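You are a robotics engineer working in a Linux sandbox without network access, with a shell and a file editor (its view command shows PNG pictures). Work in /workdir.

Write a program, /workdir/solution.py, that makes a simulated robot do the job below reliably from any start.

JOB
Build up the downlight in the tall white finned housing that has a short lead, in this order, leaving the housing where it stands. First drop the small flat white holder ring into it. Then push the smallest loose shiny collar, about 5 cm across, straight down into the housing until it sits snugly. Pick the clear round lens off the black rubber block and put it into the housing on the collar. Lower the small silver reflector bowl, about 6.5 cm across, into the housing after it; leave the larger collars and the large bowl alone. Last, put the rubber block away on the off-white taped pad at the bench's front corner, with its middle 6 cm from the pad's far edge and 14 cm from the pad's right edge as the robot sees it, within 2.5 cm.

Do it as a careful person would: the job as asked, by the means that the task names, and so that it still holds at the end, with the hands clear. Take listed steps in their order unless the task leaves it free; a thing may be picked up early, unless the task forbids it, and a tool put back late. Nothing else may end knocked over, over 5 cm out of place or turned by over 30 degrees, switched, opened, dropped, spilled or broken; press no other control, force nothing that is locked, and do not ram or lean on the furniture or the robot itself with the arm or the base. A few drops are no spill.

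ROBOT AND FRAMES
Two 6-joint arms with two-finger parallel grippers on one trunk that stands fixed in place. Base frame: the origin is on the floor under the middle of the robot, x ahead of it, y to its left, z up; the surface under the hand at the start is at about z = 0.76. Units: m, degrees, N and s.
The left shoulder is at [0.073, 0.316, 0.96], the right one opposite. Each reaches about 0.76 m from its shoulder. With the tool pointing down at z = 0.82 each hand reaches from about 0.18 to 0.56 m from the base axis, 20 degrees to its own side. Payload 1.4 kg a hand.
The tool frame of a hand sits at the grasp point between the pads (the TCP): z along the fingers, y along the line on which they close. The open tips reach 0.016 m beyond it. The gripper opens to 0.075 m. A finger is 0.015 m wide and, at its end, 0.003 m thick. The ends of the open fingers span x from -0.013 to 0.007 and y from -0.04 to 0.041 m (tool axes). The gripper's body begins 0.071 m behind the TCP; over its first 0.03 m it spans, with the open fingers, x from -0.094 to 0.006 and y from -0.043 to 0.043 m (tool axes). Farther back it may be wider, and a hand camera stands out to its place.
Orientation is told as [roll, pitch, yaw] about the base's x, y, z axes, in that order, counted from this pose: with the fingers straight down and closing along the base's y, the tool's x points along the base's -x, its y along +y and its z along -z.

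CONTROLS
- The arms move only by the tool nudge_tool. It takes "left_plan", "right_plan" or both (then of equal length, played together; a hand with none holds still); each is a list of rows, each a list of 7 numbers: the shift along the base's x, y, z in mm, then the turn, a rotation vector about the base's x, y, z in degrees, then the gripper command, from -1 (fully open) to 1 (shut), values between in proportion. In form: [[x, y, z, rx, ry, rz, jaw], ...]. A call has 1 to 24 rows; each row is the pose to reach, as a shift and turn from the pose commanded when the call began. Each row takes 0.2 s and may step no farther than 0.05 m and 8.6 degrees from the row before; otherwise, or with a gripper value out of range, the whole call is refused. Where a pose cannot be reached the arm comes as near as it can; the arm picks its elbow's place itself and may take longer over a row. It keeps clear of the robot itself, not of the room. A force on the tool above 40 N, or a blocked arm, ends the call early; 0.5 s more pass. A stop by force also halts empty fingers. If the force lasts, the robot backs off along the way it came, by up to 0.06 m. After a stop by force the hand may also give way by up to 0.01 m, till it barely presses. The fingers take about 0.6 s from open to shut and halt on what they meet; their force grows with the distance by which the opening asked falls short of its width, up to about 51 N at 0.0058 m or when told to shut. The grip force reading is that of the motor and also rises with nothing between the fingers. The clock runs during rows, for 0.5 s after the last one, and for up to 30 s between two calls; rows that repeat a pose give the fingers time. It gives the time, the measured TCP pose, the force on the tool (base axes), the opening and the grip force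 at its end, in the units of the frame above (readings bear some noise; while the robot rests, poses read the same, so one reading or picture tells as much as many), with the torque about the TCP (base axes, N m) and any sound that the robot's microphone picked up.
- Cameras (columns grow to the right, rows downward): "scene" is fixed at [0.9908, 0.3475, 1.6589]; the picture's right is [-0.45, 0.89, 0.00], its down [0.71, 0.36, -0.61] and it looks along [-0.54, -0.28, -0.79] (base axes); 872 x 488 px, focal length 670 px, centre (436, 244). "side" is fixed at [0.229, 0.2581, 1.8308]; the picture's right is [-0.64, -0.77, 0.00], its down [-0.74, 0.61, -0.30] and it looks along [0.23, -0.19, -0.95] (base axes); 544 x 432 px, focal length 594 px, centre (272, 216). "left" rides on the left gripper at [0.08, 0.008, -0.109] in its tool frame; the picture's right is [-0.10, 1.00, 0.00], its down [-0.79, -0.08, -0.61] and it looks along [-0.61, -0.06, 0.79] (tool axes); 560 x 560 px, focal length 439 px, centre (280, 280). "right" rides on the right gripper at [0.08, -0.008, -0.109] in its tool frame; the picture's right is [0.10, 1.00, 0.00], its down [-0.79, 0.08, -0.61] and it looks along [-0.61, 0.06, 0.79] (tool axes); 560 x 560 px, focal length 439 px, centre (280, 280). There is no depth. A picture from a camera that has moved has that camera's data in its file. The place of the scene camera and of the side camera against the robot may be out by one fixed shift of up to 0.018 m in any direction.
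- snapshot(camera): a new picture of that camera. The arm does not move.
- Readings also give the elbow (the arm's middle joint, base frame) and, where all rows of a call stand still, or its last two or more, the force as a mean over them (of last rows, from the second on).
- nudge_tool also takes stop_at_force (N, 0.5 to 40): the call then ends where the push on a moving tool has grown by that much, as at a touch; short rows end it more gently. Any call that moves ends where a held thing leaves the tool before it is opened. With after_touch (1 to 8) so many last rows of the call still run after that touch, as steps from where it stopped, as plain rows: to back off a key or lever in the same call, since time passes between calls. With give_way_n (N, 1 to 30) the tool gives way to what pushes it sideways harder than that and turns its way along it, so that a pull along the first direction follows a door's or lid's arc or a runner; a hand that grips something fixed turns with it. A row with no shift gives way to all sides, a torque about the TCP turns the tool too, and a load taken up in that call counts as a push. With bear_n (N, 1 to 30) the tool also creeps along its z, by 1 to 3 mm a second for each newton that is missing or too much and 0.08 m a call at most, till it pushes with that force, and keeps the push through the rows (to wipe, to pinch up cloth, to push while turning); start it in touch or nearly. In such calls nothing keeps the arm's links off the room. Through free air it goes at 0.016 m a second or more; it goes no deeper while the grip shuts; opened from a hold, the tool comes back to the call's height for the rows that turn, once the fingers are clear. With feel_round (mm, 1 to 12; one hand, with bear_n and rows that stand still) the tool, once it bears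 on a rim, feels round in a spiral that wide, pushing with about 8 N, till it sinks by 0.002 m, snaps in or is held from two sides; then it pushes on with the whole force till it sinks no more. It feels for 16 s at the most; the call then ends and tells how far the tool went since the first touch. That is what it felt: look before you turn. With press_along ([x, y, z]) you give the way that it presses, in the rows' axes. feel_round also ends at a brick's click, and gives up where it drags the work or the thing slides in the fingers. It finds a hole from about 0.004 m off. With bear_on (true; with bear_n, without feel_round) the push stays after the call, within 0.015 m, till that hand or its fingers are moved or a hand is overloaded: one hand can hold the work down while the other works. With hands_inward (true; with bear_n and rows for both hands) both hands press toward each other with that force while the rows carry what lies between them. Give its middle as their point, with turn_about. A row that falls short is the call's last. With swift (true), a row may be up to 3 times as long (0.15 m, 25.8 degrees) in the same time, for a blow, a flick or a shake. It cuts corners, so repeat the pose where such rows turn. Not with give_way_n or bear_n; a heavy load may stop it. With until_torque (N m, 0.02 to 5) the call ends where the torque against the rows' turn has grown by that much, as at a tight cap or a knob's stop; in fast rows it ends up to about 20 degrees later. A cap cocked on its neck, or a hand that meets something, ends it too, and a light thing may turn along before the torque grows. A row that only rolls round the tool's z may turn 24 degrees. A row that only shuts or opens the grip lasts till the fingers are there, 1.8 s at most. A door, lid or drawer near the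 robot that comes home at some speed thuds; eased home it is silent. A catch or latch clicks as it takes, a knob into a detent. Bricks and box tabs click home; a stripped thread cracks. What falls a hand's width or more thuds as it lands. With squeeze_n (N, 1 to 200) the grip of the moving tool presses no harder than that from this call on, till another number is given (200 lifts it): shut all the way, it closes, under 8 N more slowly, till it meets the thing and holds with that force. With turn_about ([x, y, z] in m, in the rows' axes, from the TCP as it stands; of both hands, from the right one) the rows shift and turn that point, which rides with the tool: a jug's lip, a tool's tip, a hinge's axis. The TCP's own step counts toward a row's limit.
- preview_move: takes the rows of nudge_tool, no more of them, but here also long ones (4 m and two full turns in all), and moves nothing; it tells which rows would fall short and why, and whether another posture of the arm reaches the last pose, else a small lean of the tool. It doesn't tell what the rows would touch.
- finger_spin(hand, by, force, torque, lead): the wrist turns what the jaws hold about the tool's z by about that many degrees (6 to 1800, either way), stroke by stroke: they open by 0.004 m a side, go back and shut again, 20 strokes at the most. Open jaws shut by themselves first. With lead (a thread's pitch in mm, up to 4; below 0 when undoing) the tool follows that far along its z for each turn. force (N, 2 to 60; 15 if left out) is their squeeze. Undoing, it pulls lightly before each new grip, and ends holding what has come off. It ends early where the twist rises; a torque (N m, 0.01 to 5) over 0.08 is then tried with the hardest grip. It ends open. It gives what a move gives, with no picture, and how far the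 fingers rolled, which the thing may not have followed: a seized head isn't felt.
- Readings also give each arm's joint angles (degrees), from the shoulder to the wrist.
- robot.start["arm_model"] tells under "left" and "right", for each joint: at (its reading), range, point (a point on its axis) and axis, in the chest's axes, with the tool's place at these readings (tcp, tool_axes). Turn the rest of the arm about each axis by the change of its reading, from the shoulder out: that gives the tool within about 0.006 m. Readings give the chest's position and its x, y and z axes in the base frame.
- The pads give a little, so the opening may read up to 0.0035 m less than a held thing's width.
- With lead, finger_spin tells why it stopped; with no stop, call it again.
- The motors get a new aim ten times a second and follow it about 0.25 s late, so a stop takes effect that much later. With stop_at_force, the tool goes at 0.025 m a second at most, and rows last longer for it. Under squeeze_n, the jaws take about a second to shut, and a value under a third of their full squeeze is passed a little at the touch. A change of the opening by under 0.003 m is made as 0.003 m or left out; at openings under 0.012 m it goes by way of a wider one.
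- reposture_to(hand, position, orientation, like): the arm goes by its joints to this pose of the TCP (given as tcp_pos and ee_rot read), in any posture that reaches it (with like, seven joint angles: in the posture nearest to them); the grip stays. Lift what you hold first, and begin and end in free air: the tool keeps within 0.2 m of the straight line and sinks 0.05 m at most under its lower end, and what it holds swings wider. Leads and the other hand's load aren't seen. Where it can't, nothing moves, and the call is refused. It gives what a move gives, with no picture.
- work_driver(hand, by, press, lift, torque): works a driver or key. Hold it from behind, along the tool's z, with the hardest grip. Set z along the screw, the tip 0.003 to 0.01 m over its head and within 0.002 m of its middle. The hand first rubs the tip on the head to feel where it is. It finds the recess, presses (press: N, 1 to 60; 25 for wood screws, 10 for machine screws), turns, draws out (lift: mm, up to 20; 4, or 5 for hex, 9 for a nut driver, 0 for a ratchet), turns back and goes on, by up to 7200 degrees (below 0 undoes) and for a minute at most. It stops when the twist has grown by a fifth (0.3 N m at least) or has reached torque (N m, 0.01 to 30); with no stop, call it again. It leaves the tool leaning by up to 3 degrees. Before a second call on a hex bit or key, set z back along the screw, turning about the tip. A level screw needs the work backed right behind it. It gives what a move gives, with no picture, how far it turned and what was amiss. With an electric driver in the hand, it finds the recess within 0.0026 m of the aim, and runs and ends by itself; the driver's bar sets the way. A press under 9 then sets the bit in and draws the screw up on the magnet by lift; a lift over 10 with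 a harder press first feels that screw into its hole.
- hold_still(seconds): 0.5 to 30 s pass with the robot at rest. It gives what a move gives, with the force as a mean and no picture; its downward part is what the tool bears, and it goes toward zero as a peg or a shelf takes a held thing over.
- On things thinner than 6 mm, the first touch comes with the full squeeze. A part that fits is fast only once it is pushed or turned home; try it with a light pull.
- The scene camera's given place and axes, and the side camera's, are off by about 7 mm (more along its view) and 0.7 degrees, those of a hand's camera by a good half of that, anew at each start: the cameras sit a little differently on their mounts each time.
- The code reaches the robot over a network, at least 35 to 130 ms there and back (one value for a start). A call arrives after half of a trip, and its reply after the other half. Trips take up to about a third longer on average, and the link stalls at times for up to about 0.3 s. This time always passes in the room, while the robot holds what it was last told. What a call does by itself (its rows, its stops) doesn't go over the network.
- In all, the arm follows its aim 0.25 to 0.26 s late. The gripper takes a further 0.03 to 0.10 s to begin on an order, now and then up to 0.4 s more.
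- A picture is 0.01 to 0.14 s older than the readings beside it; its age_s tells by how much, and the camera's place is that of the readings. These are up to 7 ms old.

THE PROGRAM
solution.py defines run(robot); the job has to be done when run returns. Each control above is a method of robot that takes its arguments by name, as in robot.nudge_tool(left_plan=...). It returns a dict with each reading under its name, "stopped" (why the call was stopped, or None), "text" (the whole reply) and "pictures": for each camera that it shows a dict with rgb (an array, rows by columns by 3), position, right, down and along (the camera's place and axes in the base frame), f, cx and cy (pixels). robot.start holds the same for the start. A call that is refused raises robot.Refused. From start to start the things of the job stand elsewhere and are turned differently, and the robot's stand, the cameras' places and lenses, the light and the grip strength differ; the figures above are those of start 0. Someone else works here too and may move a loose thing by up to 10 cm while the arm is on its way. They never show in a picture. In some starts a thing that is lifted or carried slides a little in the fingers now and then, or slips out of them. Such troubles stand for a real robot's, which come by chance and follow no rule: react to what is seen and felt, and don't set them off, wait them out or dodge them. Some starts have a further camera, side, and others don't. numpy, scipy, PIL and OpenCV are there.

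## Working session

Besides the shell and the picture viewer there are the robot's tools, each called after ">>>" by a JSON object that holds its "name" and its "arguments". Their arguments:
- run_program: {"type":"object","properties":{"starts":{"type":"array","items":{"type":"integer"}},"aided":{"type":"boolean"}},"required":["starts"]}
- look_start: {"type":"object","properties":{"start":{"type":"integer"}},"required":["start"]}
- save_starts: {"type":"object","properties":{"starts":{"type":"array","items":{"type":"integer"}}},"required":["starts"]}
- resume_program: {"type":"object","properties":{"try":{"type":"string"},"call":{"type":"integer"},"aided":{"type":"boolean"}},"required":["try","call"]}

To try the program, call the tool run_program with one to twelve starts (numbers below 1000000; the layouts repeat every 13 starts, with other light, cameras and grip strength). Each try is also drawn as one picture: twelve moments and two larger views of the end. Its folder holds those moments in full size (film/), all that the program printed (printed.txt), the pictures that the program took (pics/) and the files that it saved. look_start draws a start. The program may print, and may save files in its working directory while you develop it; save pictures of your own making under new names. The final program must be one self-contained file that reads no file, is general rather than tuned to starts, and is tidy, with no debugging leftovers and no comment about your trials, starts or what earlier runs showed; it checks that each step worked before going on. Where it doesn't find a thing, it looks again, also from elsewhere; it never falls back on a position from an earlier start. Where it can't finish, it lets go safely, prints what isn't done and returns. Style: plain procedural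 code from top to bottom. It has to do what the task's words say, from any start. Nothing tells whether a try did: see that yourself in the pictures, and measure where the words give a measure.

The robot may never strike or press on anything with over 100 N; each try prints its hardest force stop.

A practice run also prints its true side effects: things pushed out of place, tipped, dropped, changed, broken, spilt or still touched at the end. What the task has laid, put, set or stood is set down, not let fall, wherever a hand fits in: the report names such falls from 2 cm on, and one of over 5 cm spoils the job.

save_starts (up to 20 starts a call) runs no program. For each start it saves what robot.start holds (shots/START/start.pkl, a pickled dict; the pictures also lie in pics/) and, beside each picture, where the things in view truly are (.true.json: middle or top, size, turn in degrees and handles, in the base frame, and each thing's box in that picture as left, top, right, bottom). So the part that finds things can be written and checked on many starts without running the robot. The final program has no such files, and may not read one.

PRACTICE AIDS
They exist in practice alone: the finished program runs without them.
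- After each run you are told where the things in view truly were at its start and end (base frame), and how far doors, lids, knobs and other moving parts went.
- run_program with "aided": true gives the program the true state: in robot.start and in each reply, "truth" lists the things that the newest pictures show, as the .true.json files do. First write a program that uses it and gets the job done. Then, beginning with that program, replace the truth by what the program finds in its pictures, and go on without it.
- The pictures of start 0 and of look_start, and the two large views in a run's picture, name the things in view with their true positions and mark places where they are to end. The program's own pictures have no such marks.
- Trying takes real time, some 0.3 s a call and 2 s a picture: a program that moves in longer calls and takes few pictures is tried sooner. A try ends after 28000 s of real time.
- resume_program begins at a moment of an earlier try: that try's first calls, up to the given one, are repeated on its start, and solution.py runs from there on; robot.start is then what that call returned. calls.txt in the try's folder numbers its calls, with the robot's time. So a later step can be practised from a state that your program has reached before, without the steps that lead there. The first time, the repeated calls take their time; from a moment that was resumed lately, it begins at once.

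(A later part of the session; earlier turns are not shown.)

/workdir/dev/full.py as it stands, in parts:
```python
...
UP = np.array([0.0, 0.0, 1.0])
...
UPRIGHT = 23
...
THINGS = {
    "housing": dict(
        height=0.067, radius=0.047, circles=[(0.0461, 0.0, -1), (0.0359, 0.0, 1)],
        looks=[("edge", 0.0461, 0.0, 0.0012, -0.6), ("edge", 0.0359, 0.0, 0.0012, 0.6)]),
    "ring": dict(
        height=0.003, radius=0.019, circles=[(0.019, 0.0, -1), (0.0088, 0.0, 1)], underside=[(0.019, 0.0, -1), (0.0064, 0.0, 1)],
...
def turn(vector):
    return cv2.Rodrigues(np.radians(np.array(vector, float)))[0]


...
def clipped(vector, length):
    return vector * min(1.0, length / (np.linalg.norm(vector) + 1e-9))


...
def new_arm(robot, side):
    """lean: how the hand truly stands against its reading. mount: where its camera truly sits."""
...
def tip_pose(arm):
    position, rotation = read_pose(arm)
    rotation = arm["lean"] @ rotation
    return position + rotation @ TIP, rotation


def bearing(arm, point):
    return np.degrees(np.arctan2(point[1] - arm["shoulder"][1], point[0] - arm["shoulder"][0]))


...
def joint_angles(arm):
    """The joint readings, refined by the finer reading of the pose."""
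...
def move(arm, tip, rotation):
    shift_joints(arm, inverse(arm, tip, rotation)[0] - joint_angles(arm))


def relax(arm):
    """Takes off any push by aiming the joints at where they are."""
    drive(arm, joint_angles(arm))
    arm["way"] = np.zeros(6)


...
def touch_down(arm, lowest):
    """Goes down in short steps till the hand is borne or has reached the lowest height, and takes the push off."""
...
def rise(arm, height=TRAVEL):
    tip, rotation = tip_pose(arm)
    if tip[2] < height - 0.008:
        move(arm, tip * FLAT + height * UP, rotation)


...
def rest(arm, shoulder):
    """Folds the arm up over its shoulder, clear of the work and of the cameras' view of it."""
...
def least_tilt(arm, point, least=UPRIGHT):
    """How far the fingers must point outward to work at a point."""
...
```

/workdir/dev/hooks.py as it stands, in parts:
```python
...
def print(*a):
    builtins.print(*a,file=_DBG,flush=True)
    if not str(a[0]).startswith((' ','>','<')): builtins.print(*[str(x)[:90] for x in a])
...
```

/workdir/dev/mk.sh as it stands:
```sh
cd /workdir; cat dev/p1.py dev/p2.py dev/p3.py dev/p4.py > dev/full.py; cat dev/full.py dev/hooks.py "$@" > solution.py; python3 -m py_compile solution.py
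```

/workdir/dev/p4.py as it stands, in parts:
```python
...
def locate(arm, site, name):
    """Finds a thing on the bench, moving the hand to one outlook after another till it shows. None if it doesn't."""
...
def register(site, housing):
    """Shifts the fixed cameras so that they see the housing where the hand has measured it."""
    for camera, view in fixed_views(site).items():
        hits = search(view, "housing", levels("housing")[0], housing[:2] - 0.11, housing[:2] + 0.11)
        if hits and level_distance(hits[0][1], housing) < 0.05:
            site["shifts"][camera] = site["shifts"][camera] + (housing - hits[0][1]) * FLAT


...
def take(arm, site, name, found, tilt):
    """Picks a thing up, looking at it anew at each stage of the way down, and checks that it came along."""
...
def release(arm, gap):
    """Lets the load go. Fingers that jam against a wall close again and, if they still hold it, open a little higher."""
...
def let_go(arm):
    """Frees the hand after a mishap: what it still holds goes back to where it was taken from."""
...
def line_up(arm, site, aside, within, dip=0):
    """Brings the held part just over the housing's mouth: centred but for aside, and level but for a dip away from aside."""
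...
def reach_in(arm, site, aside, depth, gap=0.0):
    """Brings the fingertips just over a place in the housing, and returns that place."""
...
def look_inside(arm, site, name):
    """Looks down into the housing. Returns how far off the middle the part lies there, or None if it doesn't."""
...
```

```bash
cd /workdir; cat dev/x21.py; for f in $(grep -l "> centre_ring" runs/*/dbg.txt); do echo $f; grep -A0 "^<  tip.*\[.*\] *$" $f | head -4 | cut -c1-140; done; ls runs | head -3; ls runs | wc -l
```

```text
def _off():
    T=_R['T']; t,h=T.get('holder ring'),T['downlight housing']
    return None if not t else ((np.array(t['centre'])-h['centre'])[:2]*1e3).round(),(np.array(h['centre'][:2])*1e3).round()
def _run(robot):
    left, right = new_arm(robot, "left"), new_arm(robot, "right"); arm=left; P=builtins.print
    left["inward"], right["inward"] = -1, 1
    site = dict(robot=robot, left=left, right=right, places={}, aside=np.zeros(3),loose=["housing", "ring", "reflector", "lens", "collar"],
                hands={name: ["left"] for name in THINGS},shifts={camera: np.zeros(3) for camera in ("scene", "side") if camera in robot.start["pictures"]})
    if tip_pose(right)[0][1] > -0.25: rest(right, joint_angles(right)[0])
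    register(site,locate(left, site, "housing")['top'])
    k0=int(abs(reading(left,'tcp_pos')).sum()*1e4)
    for _ in range(4):
        try:
            found=locate(arm,site,'ring')
            take(arm,site,'ring',found,max(least_tilt(arm,site['places']['housing']),least_tilt(arm,found['top'])))
            line_up(arm,site,-.012*turn([0,0,bearing(arm,site['places']['housing'])])[:,0],.002); release(arm,.045); break
        except RuntimeError as t: P(t); let_go(arm)
    rise(arm)
    for k in range(4):
        try:
            for j in range(3):
                a=look_inside(arm,site,'ring'); P(_off()[0],'' if a is not None else 'unseen',end='>')
                if a is None or np.linalg.norm(a)<.007 or j==2: break
                centre_ring(arm,site,a)
            P(' H',_off()[1])
            if k==3 or a is None: break
            rim=site['places']['housing']; d=turn([0,0,bearing(arm,rim)+(90,0,-110)[k]])[:,0]
            top=reach_in(arm,site,a,.049); touch_down(arm,top[2]-.008)
            tip,rot=tip_pose(arm); goal=rim+.019*d
            for s in (.5,1):
                t=tip+s*(goal-tip)*FLAT; pivot=rim*FLAT+(tip[2]+.05)*UP
                move(arm,t+.0005*UP,turn(turn_onto(tip-pivot,t-pivot))@rot)
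            relax(arm); rise(arm,rim[2]+.015)
        except RuntimeError as t: P(t); let_go(arm)
runs/066_start118/dbg.txt
<  tip [591.7  90.  920.9] gap 44.8 F [ 3.3 -0.5 -0.4] [-9.   4.8 -0. ]
--
<  tip [588.4  87.6 917.6] gap 0.0 F [ 1.5 -0.7  0.2] [-5.4  3.1  0. ]
--
runs/066_start120/dbg.txt
<  tip [516.5  93.8 920.2] gap 45.400000000000006 F [-4.   0.1 -1.1] [-11.7   8.9  -0. ]
--
<  tip [515.5  91.4 916.8] gap 0.0 F [-0.6 -0.2 -0.2] [-5.3  5.2  0. ]
--
runs/066_start124/dbg.txt
<  tip [625.1  37.3 927.1] gap 44.8 F [14.  -4.2  2.7] [-12.5   6.9   0. ]
--
<  tip [625.2  33.1 928.8] gap 0.0 F [-2.5  0.5 -1.9] [-12.1   7.   -0. ]
--
runs/100_start241/dbg.txt
<  tip [626.   36.4 925.3] gap 0.0 F [-11.1   3.2  -4. ] [-1.4  7.7 -0. ]
--
<  tip [627.3  35.1 944.4] gap 74.89999999999999 F [-10.8   3.9  -3.7] [-1.5  7.7 -0. ]
--
runs/101_start251/dbg.txt
<  tip [658.9 173.3 921.6] gap 74.89999999999999 F [-3.5  0.2 -0.9] [-14.1   3.1   0. ]
--
<  tip [657.5 167.3 927.5] gap 0.0 F [-0.5 -0.7 -1.3] [-14.1   2.5   0. ]
--
002_start1
003_start1
004_start3
301
```

```bash
cd /workdir; cat > dev/x52.py <<'E'

def centre_ring(arm, site, aside):
    rim, depth = site["places"]["housing"], THINGS["ring"]["seat"]
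    middle = turn([0, 0, bearing(arm, rim)])[:, 0] * depth * np.radians(least_tilt(arm, rim) - UPRIGHT)
    start = middle + clipped(aside - middle, 0.007)
    touch_down(arm, reach_in(arm, site, start, depth)[2] - 0.008)
    tip, rotation = tip_pose(arm)
    end = middle - clipped(0.3 * aside + middle, 0.007)
    if np.linalg.norm(aside-start)>0.007:
        end = start - clipped(aside, 0.009)
        move(arm, tip + end - start - 0.006 * UP, rotation)
        relax(arm)
        builtins.print('F',end='')
    else:
        move(arm, tip + end - start + 0.0005 * UP, rotation)
    rise(arm, site["places"]["housing"][2] + 0.015)
def _off():
    T=_R['T']; t,h=T.get('holder ring'),T['downlight housing']
    return None if not t else ((np.array(t['centre'])-h['centre'])[:2]*1e3).round(),(np.array(h['centre'][:2])*1e3).round()
def _run(robot):
    left, right = new_arm(robot, "left"), new_arm(robot, "right"); arm=left; P=builtins.print
    left["inward"], right["inward"] = -1, 1
    site = dict(robot=robot, left=left, right=right, places={}, aside=np.zeros(3),loose=["housing", "ring", "reflector", "lens", "collar"],
                hands={name: ["left"] for name in THINGS},shifts={camera: np.zeros(3) for camera in ("scene", "side") if camera in robot.start["pictures"]})
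    if tip_pose(right)[0][1] > -0.25: rest(right, joint_angles(right)[0])
    register(site,locate(left, site, "housing")['top'])
    for _ in range(4):
        try:
            found=locate(arm,site,'ring')
            take(arm,site,'ring',found,max(least_tilt(arm,site['places']['housing']),least_tilt(arm,found['top'])))
            line_up(arm,site,-.0135*turn([0,0,bearing(arm,site['places']['housing'])])[:,0],.002); release(arm,.045); break
        except RuntimeError as t: P(t); let_go(arm)
    rise(arm)
    P('tilt',least_tilt(arm,site['places']['housing']),'H',_off()[1])
    try:
        for j in range(4):
            a=look_inside(arm,site,'ring'); P(_off()[0],'' if a is not None else 'unseen',end='>')
            if a is None or np.linalg.norm(a)<.006 or j==3: break
            centre_ring(arm,site,a)
        P(' H',_off()[1])
    except RuntimeError as t: P(t); let_go(arm)
E
sh dev/mk.sh dev/x52.py
```

```text
(no output)
```

>>> {"name": "run_program", "arguments": {"starts": [260,264,266,267,273,277], "aided": true}}

```text
start 260: the program ran to its end; ended at 80 s after 99 calls; force stops 0; side effects: none; picture: runs/102_start260/film.png
truly, at the start (base frame, m): holder ring middle [0.568, 0.358, 0.762], turned 149.0 degrees; downlight housing middle [0.655, 0.204, 0.794], turned -23.0 degrees; reflector collar middle [0.46, 0.14, 0.774], turned -90.0 degrees; first housing mouth top [0.655, 0.204, 0.775], turned -15.0 degrees; lens middle [0.44, 0.24, 0.785], turned -90.0 degrees; reflector middle [0.48, 0.34, 0.776], turned -90.0 degrees; rubber block middle [0.44, 0.24, 0.772], turned -90.0 degrees; taped work pad top [0.434, -0.082, 0.762], turned -90.0 degrees; right driver bit middle [0.425, -0.205, 0.917], turned to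 -0.0 degrees (shut 0.0, open 360.0); right torque collar middle [0.425, -0.205, 0.971], turned to 60.0 degrees (shut 0.0, open 200.0); tape roll middle [0.549, -0.268, 0.786], turned -90.0 degrees; tissue paper middle [0.364, -0.115, 0.762], its own corners [[0.324, -0.096, 0.762], [0.345, -0.155, 0.762], [0.403, -0.133, 0.762], [0.382, -0.075, 0.762]], 100% lying open; LED test bulb middle [0.467, -0.401, 0.69], turned 0.0 degrees; electric screwdriver middle [0.426, -0.205, 1.085], turned -60.0 degrees; rail light plug middle [0.604, -0.411, 0.701], turned 180.0 degrees; small downlight housing middle [0.591, -0.069, 0.783], turned -90.0 degrees
truly, at the end (base frame, m): holder ring middle [0.643, 0.204, 0.778], turned 133.0 degrees; downlight housing middle [0.655, 0.204, 0.794], turned -23.0 degrees; reflector collar middle [0.46, 0.14, 0.774], turned -90.0 degrees; first housing mouth top [0.655, 0.204, 0.775], turned -15.0 degrees; lens middle [0.44, 0.24, 0.785], turned -90.0 degrees; reflector middle [0.48, 0.34, 0.776], turned -90.0 degrees; rubber block middle [0.44, 0.24, 0.772], turned -90.0 degrees; taped work pad top [0.434, -0.082, 0.762], turned -90.0 degrees; right driver bit middle [0.425, -0.205, 0.917], turned to -0.0 degrees (shut 0.0, open 360.0); right torque collar middle [0.425, -0.205, 0.971], turned to 60.0 degrees (shut 0.0, open 200.0); downlight lead middle [0.633, 0.159, 0.764]; tape roll middle [0.549, -0.268, 0.786], turned -90.0 degrees; lead connector middle [0.604, 0.133, 0.763], turned -53.0 degrees; tissue paper middle [0.364, -0.115, 0.762], its own corners [[0.324, -0.096, 0.762], [0.345, -0.155, 0.762], [0.403, -0.133, 0.762], [0.382, -0.075, 0.762]], 100% lying open; LED test bulb middle [0.467, -0.401, 0.69], turned 0.0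 degrees; electric screwdriver middle [0.426, -0.205, 1.085], turned -60.0 degrees
truly, parts that move: right driver bit turns from 0 (shut) to 360 (open) degrees: -0 at the start, -0 to -0 on the way, -0 at the end; right torque collar turns from 0 (shut) to 200 (open) degrees: 60 at the start, 60 to 60 on the way, 60 at the end; first housing left screw turns from 1800 (shut) to 0 (open) degrees: -0 at the start, -0 to -0 on the way, -0 at the end
tilt 33 H [655. 204.]
[-12.   0.] >F[-12.   0.] >F[-12.   0.] >F[-12.   0.] > H [655. 204.]
calls 99 pics 24 real 105 s cpu 7

start 264: the program ran to its end; ended at 85 s after 97 calls; force stops 0; side effects: none; picture: runs/102_start264/film.png
truly, at the start (base frame, m): holder ring middle [0.552, 0.354, 0.762], turned -3.0 degrees; downlight housing middle [0.626, 0.158, 0.794], turned -125.0 degrees; reflector collar middle [0.41, 0.04, 0.774], turned -90.0 degrees; first housing mouth top [0.626, 0.158, 0.775], turned -117.0 degrees; lens middle [0.39, 0.14, 0.785], turned -90.0 degrees; reflector middle [0.43, 0.24, 0.776], turned -90.0 degrees; rubber block middle [0.39, 0.14, 0.772], turned -90.0 degrees; taped work pad top [0.384, -0.182, 0.762], turned -90.0 degrees; right driver bit middle [0.375, -0.305, 0.917], turned to -0.0 degrees (shut 0.0, open 360.0); right torque collar middle [0.375, -0.305, 0.971], turned to 60.0 degrees (shut 0.0, open 200.0); tape roll middle [0.499, -0.368, 0.786], turned -90.0 degrees; right start lever middle [0.388, -0.326, 1.057], turned to -0.0 degrees (shut 0.0, open 4.0); LED test bulb middle [0.417, -0.501, 0.69], turned 0.0 degrees; tissue paper middle [0.314, -0.215, 0.762], its own corners [[0.274, -0.196, 0.762], [0.295, -0.255, 0.762], [0.353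, -0.233, 0.762], [0.332, -0.175, 0.762]], 100% lying open; electric screwdriver middle [0.376, -0.305, 1.085], turned -60.0 degrees; rail light plug middle [0.554, -0.511, 0.701], turned 180.0 degrees
truly, at the end (base frame, m): holder ring middle [0.621, 0.159, 0.778], turned -23.0 degrees; downlight housing middle [0.626, 0.158, 0.794], turned -125.0 degrees; reflector collar middle [0.41, 0.04, 0.774], turned -90.0 degrees; first housing mouth top [0.626, 0.158, 0.775], turned -117.0 degrees; reflector middle [0.43, 0.24, 0.776], turned -90.0 degrees; rubber block middle [0.39, 0.14, 0.772], turned -90.0 degrees; taped work pad top [0.384, -0.182, 0.762], turned -90.0 degrees; right driver bit middle [0.375, -0.305, 0.917], turned to -0.0 degrees (shut 0.0, open 360.0); right torque collar middle [0.375, -0.305, 0.971], turned to 60.0 degrees (shut 0.0, open 200.0); tape roll middle [0.499, -0.368, 0.786], turned -90.0 degrees; downlight lead middle [0.587, 0.189, 0.764]; right start lever middle [0.388, -0.326, 1.057], turned to -0.0 degrees (shut 0.0, open 4.0); lead connector middle [0.568, 0.223, 0.763], turned -155.0 degrees; LED test bulb middle [0.417, -0.501, 0.69], turned 0.0 degrees; tissue paper middle [0.314, -0.215, 0.762], its own corners [[0.274, -0.196, 0.762], [0.295, -0.255, 0.762], [0.353, -0.233, 0.762], [0.332, -0.175, 0.762]], 100% lying open; electric screwdriver middle [0.376, -0.305, 1.085], turned -60.0 degrees
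truly, parts that move: right driver bit turns from 0 (shut) to 360 (open) degrees: -0 at the start, -0 to -0 on the way, -0 at the end; right torque collar turns from 0 (shut) to 200 (open) degrees: 60 at the start, 60 to 60 on the way, 60 at the end; right start lever turns from 0 (shut) to 4 (open) degrees: -0 at the start, -0 to -0 on the way, -0 at the end
tilt 29 H [626. 158.]
[-13.   4.] >F[-13.   3.] >F[-10.   2.] >F[-5.  1.] > H [626. 158.]
calls 97 pics 24 real 111 s cpu 7

start 266: the program ran to its end; ended at 80 s after 96 calls; force stops 0; side effects: none; picture: runs/102_start266/film.png
truly, at the start (base frame, m): holder ring middle [0.515, 0.127, 0.762], turned 3.0 degrees; downlight housing middle [0.593, 0.011, 0.794], turned -10.0 degrees; reflector collar middle [0.41, -0.06, 0.774], turned -90.0 degrees; first housing mouth top [0.593, 0.011, 0.775], turned -2.0 degrees; lens middle [0.39, 0.04, 0.785], turned -90.0 degrees; reflector middle [0.43, 0.14, 0.776], turned -90.0 degrees; rubber block middle [0.39, 0.04, 0.772], turned -90.0 degrees; taped work pad top [0.384, -0.282, 0.762], turned -90.0 degrees; right torque collar middle [0.375, -0.405, 0.971], turned to 60.0 degrees (shut 0.0, open 200.0); tissue paper middle [0.36, 0.256, 0.762], its own corners [[0.351, 0.253, 0.764], [0.356, 0.247, 0.76], [0.369, 0.258, 0.76], [0.363, 0.265, 0.76]], 100% lying open; electric screwdriver middle [0.376, -0.405, 1.085], turned -60.0 degrees; right driver bit middle [0.374, -0.405, 0.917], turned to -0.0 degrees (shut 0.0, open 360.0); right start lever middle [0.388, -0.426, 1.057], turned to -0.0 degrees (shut 0.0, open 4.0); tissue paper middle [0.313, -0.315, 0.762], its own corners [[0.274, -0.296, 0.762], [0.295, -0.355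, 0.762], [0.353, -0.333, 0.762], [0.332, -0.275, 0.762]], 100% lying open; small downlight housing middle [0.541, -0.269, 0.783], turned -90.0 degrees; lead connector middle [0.559, -0.069, 0.763], turned -40.0 degrees
truly, at the end (base frame, m): holder ring middle [0.582, 0.02, 0.778], turned -5.0 degrees; downlight housing middle [0.593, 0.011, 0.794], turned -10.0 degrees; reflector collar middle [0.41, -0.06, 0.774], turned -90.0 degrees; first housing mouth top [0.593, 0.011, 0.775], turned -2.0 degrees; lens middle [0.39, 0.04, 0.785], turned -90.0 degrees; reflector middle [0.43, 0.14, 0.776], turned -90.0 degrees; rubber block middle [0.39, 0.04, 0.772], turned -90.0 degrees; taped work pad top [0.384, -0.282, 0.762], turned -90.0 degrees; downlight lead middle [0.582, -0.037, 0.764]; lead connector middle [0.559, -0.069, 0.763], turned -40.0 degrees; screw bag middle [0.672, -0.161, 0.784]; electric screwdriver middle [0.376, -0.405, 1.085], turned -60.0 degrees; right start lever middle [0.388, -0.426, 1.057], turned to -0.0 degrees (shut 0.0, open 4.0); right torque collar middle [0.375, -0.405, 0.971], turned to 60.0 degrees (shut 0.0, open 200.0); right driver bit middle [0.374, -0.405, 0.917], turned to -0.0 degrees (shut 0.0, open 360.0); small downlight housing middle [0.541, -0.269, 0.783], turned -90.0 degrees
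truly, parts that move: right torque collar turns from 0 (shut) to 200 (open) degrees: 60 at the start, 60 to 60 on the way, 60 at the end; right driver bit turns from 0 (shut) to 360 (open) degrees: -0 at the start, -0 to -0 on the way, -0 at the end; right start lever turns from 0 (shut) to 4 (open) degrees: -0 at the start, -0 to -0 on the way, -0 at the end
tilt 33 H [593.  11.]
[-11.   9.] >F[-11.   9.] >F[-11.   9.] >F[-11.   9.] > H [593.  11.]
calls 96 pics 24 real 108 s cpu 7

start 267: the program ran to its end; ended at 84 s after 98 calls; force stops 0; side effects: none; picture: runs/102_start267/film.png
truly, at the start (base frame, m): holder ring middle [0.6, 0.202, 0.762], turned -92.0 degrees; downlight housing middle [0.597, 0.033, 0.794], turned 115.0 degrees; reflector collar middle [0.41, -0.01, 0.774], turned -90.0 degrees; first housing mouth top [0.597, 0.033, 0.775], turned 123.0 degrees; lens middle [0.39, 0.09, 0.785], turned -90.0 degrees; reflector middle [0.43, 0.19, 0.776], turned -90.0 degrees; rubber block middle [0.39, 0.09, 0.772], turned -90.0 degrees; taped work pad top [0.384, -0.232, 0.762], turned -90.0 degrees; right torque collar middle [0.375, -0.355, 0.971], turned to 60.0 degrees (shut 0.0, open 200.0); electric screwdriver middle [0.376, -0.355, 1.085], turned -60.0 degrees; right driver bit middle [0.374, -0.355, 0.917], turned to -0.0 degrees (shut 0.0, open 360.0); tissue paper middle [0.36, 0.306, 0.762], its own corners [[0.351, 0.303, 0.764], [0.356, 0.297, 0.76], [0.369, 0.308, 0.76], [0.363, 0.315, 0.76]], 100% lying open; tissue paper middle [0.314, -0.265, 0.762], its own corners [[0.274, -0.246, 0.762], [0.295, -0.305, 0.762], [0.353, -0.283, 0.762], [0.332, -0.225, 0.762]], 100% lying open; right start lever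 middle [0.388, -0.376, 1.057], turned to -0.0 degrees (shut 0.0, open 4.0); large reflector collar middle [0.418, 0.652, 0.78], turned -22.0 degrees; small downlight housing middle [0.541, -0.219, 0.783], turned -90.0 degrees
truly, at the end (base frame, m): holder ring middle [0.586, 0.039, 0.778], turned -88.0 degrees; downlight housing middle [0.597, 0.033, 0.794], turned 115.0 degrees; reflector collar middle [0.41, -0.01, 0.774], turned -90.0 degrees; first housing mouth top [0.597, 0.033, 0.775], turned 123.0 degrees; lens middle [0.39, 0.09, 0.785], turned -90.0 degrees; reflector middle [0.43, 0.19, 0.776], turned -90.0 degrees; rubber block middle [0.39, 0.09, 0.772], turned -90.0 degrees; taped work pad top [0.384, -0.232, 0.762], turned -90.0 degrees; downlight lead middle [0.643, 0.052, 0.764]; lead connector middle [0.682, 0.051, 0.763], turned 85.0 degrees; screw bag middle [0.673, -0.112, 0.783]; electric screwdriver middle [0.376, -0.355, 1.085], turned -60.0 degrees; right torque collar middle [0.375, -0.355, 0.971], turned to 60.0 degrees (shut 0.0, open 200.0); right start lever middle [0.388, -0.376, 1.057], turned to -0.0 degrees (shut 0.0, open 4.0); right driver bit middle [0.374, -0.355, 0.917], turned to -0.0 degrees (shut 0.0, open 360.0); small downlight housing middle [0.541, -0.219, 0.783], turned -90.0 degrees
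truly, parts that move: right torque collar turns from 0 (shut) to 200 (open) degrees: 60 at the start, 60 to 60 on the way, 60 at the end; right driver bit turns from 0 (shut) to 360 (open) degrees: -0 at the start, -0 to -0 on the way, -0 at the end; right start lever turns from 0 (shut) to 4 (open) degrees: -0 at the start, -0 to -0 on the way, -0 at the end; first housing right screw turns from 1800 (shut) to 0 (open) degrees: -0 at the start, -0 to -0 on the way, -0 at the end
tilt 33 H [597.  33.]
[-11.   6.] >F[-11.   6.] >F[-11.   6.] >F[-11.   6.] > H [597.  33.]
calls 98 pics 24 real 106 s cpu 7

start 273: the program ran to its end; ended at 111 s after 126 calls; force stops 0; side effects: none; picture: runs/102_start273/film.png
truly, at the start (base frame, m): holder ring middle [0.568, 0.358, 0.762], turned 149.0 degrees; downlight housing middle [0.655, 0.204, 0.794], turned -23.0 degrees; reflector collar middle [0.46, 0.14, 0.774], turned -90.0 degrees; first housing mouth top [0.655, 0.204, 0.775], turned -15.0 degrees; lens middle [0.44, 0.24, 0.785], turned -90.0 degrees; reflector middle [0.48, 0.34, 0.776], turned -90.0 degrees; rubber block middle [0.44, 0.24, 0.772], turned -90.0 degrees; taped work pad top [0.434, -0.082, 0.762], turned -90.0 degrees; right driver bit middle [0.425, -0.205, 0.917], turned to -0.0 degrees (shut 0.0, open 360.0); right torque collar middle [0.425, -0.205, 0.971], turned to 60.0 degrees (shut 0.0, open 200.0); tape roll middle [0.549, -0.268, 0.786], turned -90.0 degrees; right start lever middle [0.438, -0.226, 1.057], turned to -0.0 degrees (shut 0.0, open 4.0); tissue paper middle [0.364, -0.115, 0.762], its own corners [[0.324, -0.096, 0.762], [0.345, -0.155, 0.762], [0.403, -0.133, 0.762], [0.382, -0.075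, 0.762]], 100% lying open; LED test bulb middle [0.467, -0.401, 0.69], turned 0.0 degrees; electric screwdriver middle [0.426, -0.205, 1.085], turned -60.0 degrees; rail light plug middle [0.604, -0.411, 0.701], turned 180.0 degrees
truly, at the end (base frame, m): holder ring middle [0.648, 0.205, 0.778], turned 169.0 degrees; downlight housing middle [0.655, 0.204, 0.794], turned -23.0 degrees; reflector collar middle [0.46, 0.14, 0.774], turned -90.0 degrees; first housing mouth top [0.655, 0.204, 0.775], turned -15.0 degrees; lens middle [0.44, 0.24, 0.785], turned -90.0 degrees; reflector middle [0.48, 0.34, 0.776], turned -90.0 degrees; rubber block middle [0.44, 0.24, 0.772], turned -90.0 degrees; taped work pad top [0.434, -0.082, 0.762], turned -90.0 degrees; right driver bit middle [0.425, -0.205, 0.917], turned to -0.0 degrees (shut 0.0, open 360.0); right torque collar middle [0.425, -0.205, 0.971], turned to 60.0 degrees (shut 0.0, open 200.0); downlight lead middle [0.633, 0.159, 0.764]; tape roll middle [0.549, -0.268, 0.786], turned -90.0 degrees; right start lever middle [0.438, -0.226, 1.057], turned to -0.0 degrees (shut 0.0, open 4.0); lead connector middle [0.604, 0.133, 0.763], turned -53.0 degrees; tissue paper middle [0.364, -0.115, 0.762], its own corners [[0.324, -0.096, 0.762], [0.345, -0.155, 0.762], [0.403, -0.133, 0.762], [0.382, -0.075, 0.762]], 100% lying open; LED test bulb middle [0.467, -0.401, 0.69], turned 0.0 degrees
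truly, parts that move: right driver bit turns from 0 (shut) to 360 (open) degrees: -0 at the start, -0 to -0 on the way, -0 at the end; right torque collar turns from 0 (shut) to 200 (open) degrees: 60 at the start, 60 to 60 on the way, 60 at the end; right start lever turns from 0 (shut) to 4 (open) degrees: -0 at the start, -0 to -0 on the way, -0 at the end; first housing left screw turns from 1800 (shut) to 0 (open) degrees: -0 at the start, -0 to -0 on the way, -0 at the end
the ring is not to be seen under the hand
stopped (left hand): the held thing left the tool; the commanded pose is now the measured one
tilt 33 H [655. 204.]
[-7.  2.] >F[-7.  2.] >F[-7.  2.] >F[-7.  1.] > H [655. 204.]
calls 126 pics 35 real 149 s cpu 13

start 277: the program ran to its end; ended at 85 s after 93 calls; force stops 0; side effects: none; picture: runs/102_start277/film.png
truly, at the start (base frame, m): holder ring middle [0.552, 0.354, 0.762], turned -3.0 degrees; downlight housing middle [0.626, 0.158, 0.794], turned -125.0 degrees; reflector collar middle [0.41, 0.04, 0.774], turned -90.0 degrees; first housing mouth top [0.626, 0.158, 0.775], turned -117.0 degrees; lens middle [0.39, 0.14, 0.785], turned -90.0 degrees; reflector middle [0.43, 0.24, 0.776], turned -90.0 degrees; rubber block middle [0.39, 0.14, 0.772], turned -90.0 degrees; taped work pad top [0.384, -0.182, 0.762], turned -90.0 degrees; right driver bit middle [0.375, -0.305, 0.917], turned to -0.0 degrees (shut 0.0, open 360.0); right torque collar middle [0.375, -0.305, 0.971], turned to 60.0 degrees (shut 0.0, open 200.0); tape roll middle [0.499, -0.368, 0.786], turned -90.0 degrees; right start lever middle [0.388, -0.326, 1.057], turned to -0.0 degrees (shut 0.0, open 4.0); LED test bulb middle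 [0.417, -0.501, 0.69], turned 0.0 degrees; electric screwdriver middle [0.376, -0.305, 1.085], turned -60.0 degrees; tissue paper middle [0.314, -0.215, 0.762], its own corners [[0.274, -0.196, 0.762], [0.295, -0.255, 0.762], [0.353, -0.233, 0.762], [0.332, -0.175, 0.762]], 100% lying open; rail light plug middle [0.554, -0.511, 0.701], turned 180.0 degrees
truly, at the end (base frame, m): holder ring middle [0.616, 0.161, 0.778], turned -23.0 degrees; downlight housing middle [0.626, 0.158, 0.794], turned -125.0 degrees; reflector collar middle [0.41, 0.04, 0.774], turned -90.0 degrees; first housing mouth top [0.626, 0.158, 0.775], turned -117.0 degrees; lens middle [0.39, 0.14, 0.785], turned -90.0 degrees; reflector middle [0.43, 0.24, 0.776], turned -90.0 degrees; rubber block middle [0.39, 0.14, 0.772], turned -90.0 degrees; taped work pad top [0.384, -0.182, 0.762], turned -90.0 degrees; right driver bit middle [0.375, -0.305, 0.917], turned to -0.0 degrees (shut 0.0, open 360.0); right torque collar middle [0.375, -0.305, 0.971], turned to 60.0 degrees (shut 0.0, open 200.0); tape roll middle [0.499, -0.368, 0.786], turned -90.0 degrees; downlight lead middle [0.587, 0.189, 0.764]; right start lever middle [0.388, -0.326, 1.057], turned to -0.0 degrees (shut 0.0, open 4.0); lead connector middle [0.568, 0.223, 0.763], turned -155.0 degrees; LED test bulb middle [0.417, -0.501, 0.69], turned 0.0 degrees; electric screwdriver middle [0.376, -0.305, 1.085], turned -60.0 degrees
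truly, parts that move: right driver bit turns from 0 (shut) to 360 (open) degrees: -0 at the start, -0 to -0 on the way, -0 at the end; right torque collar turns from 0 (shut) to 200 (open) degrees: 60 at the start, 60 to 60 on the way, 60 at the end; right start lever turns from 0 (shut) to 4 (open) degrees: -0 at the start, -0 to -0 on the way, -0 at the end
tilt 29 H [626. 158.]
[-12.   4.] >F[-11.   4.] >F[-11.   4.] >F[-10.   3.] > H [626. 158.]
calls 93 pics 24 real 113 s cpu 8
```

```bash
cd /workdir; sh dev/mk.sh; cp dev/full.py solution.py; cp dev/full.py dev/final_v13.py; for i in 1 2 3 4; do cp dev/p$i.py dev/p${i}_v13.py; done; wc solution.py; python3 -m pyflakes solution.py 2>&1 | head; grep -n -i "debug\|truth\|open(\|pickle\|start [0-9]\|trial" solution.py; awk 'length>130' solution.py | wc -l
```

```text
 1283  8068 64303 solution.py
python3.13: No module named pyflakes
0
```

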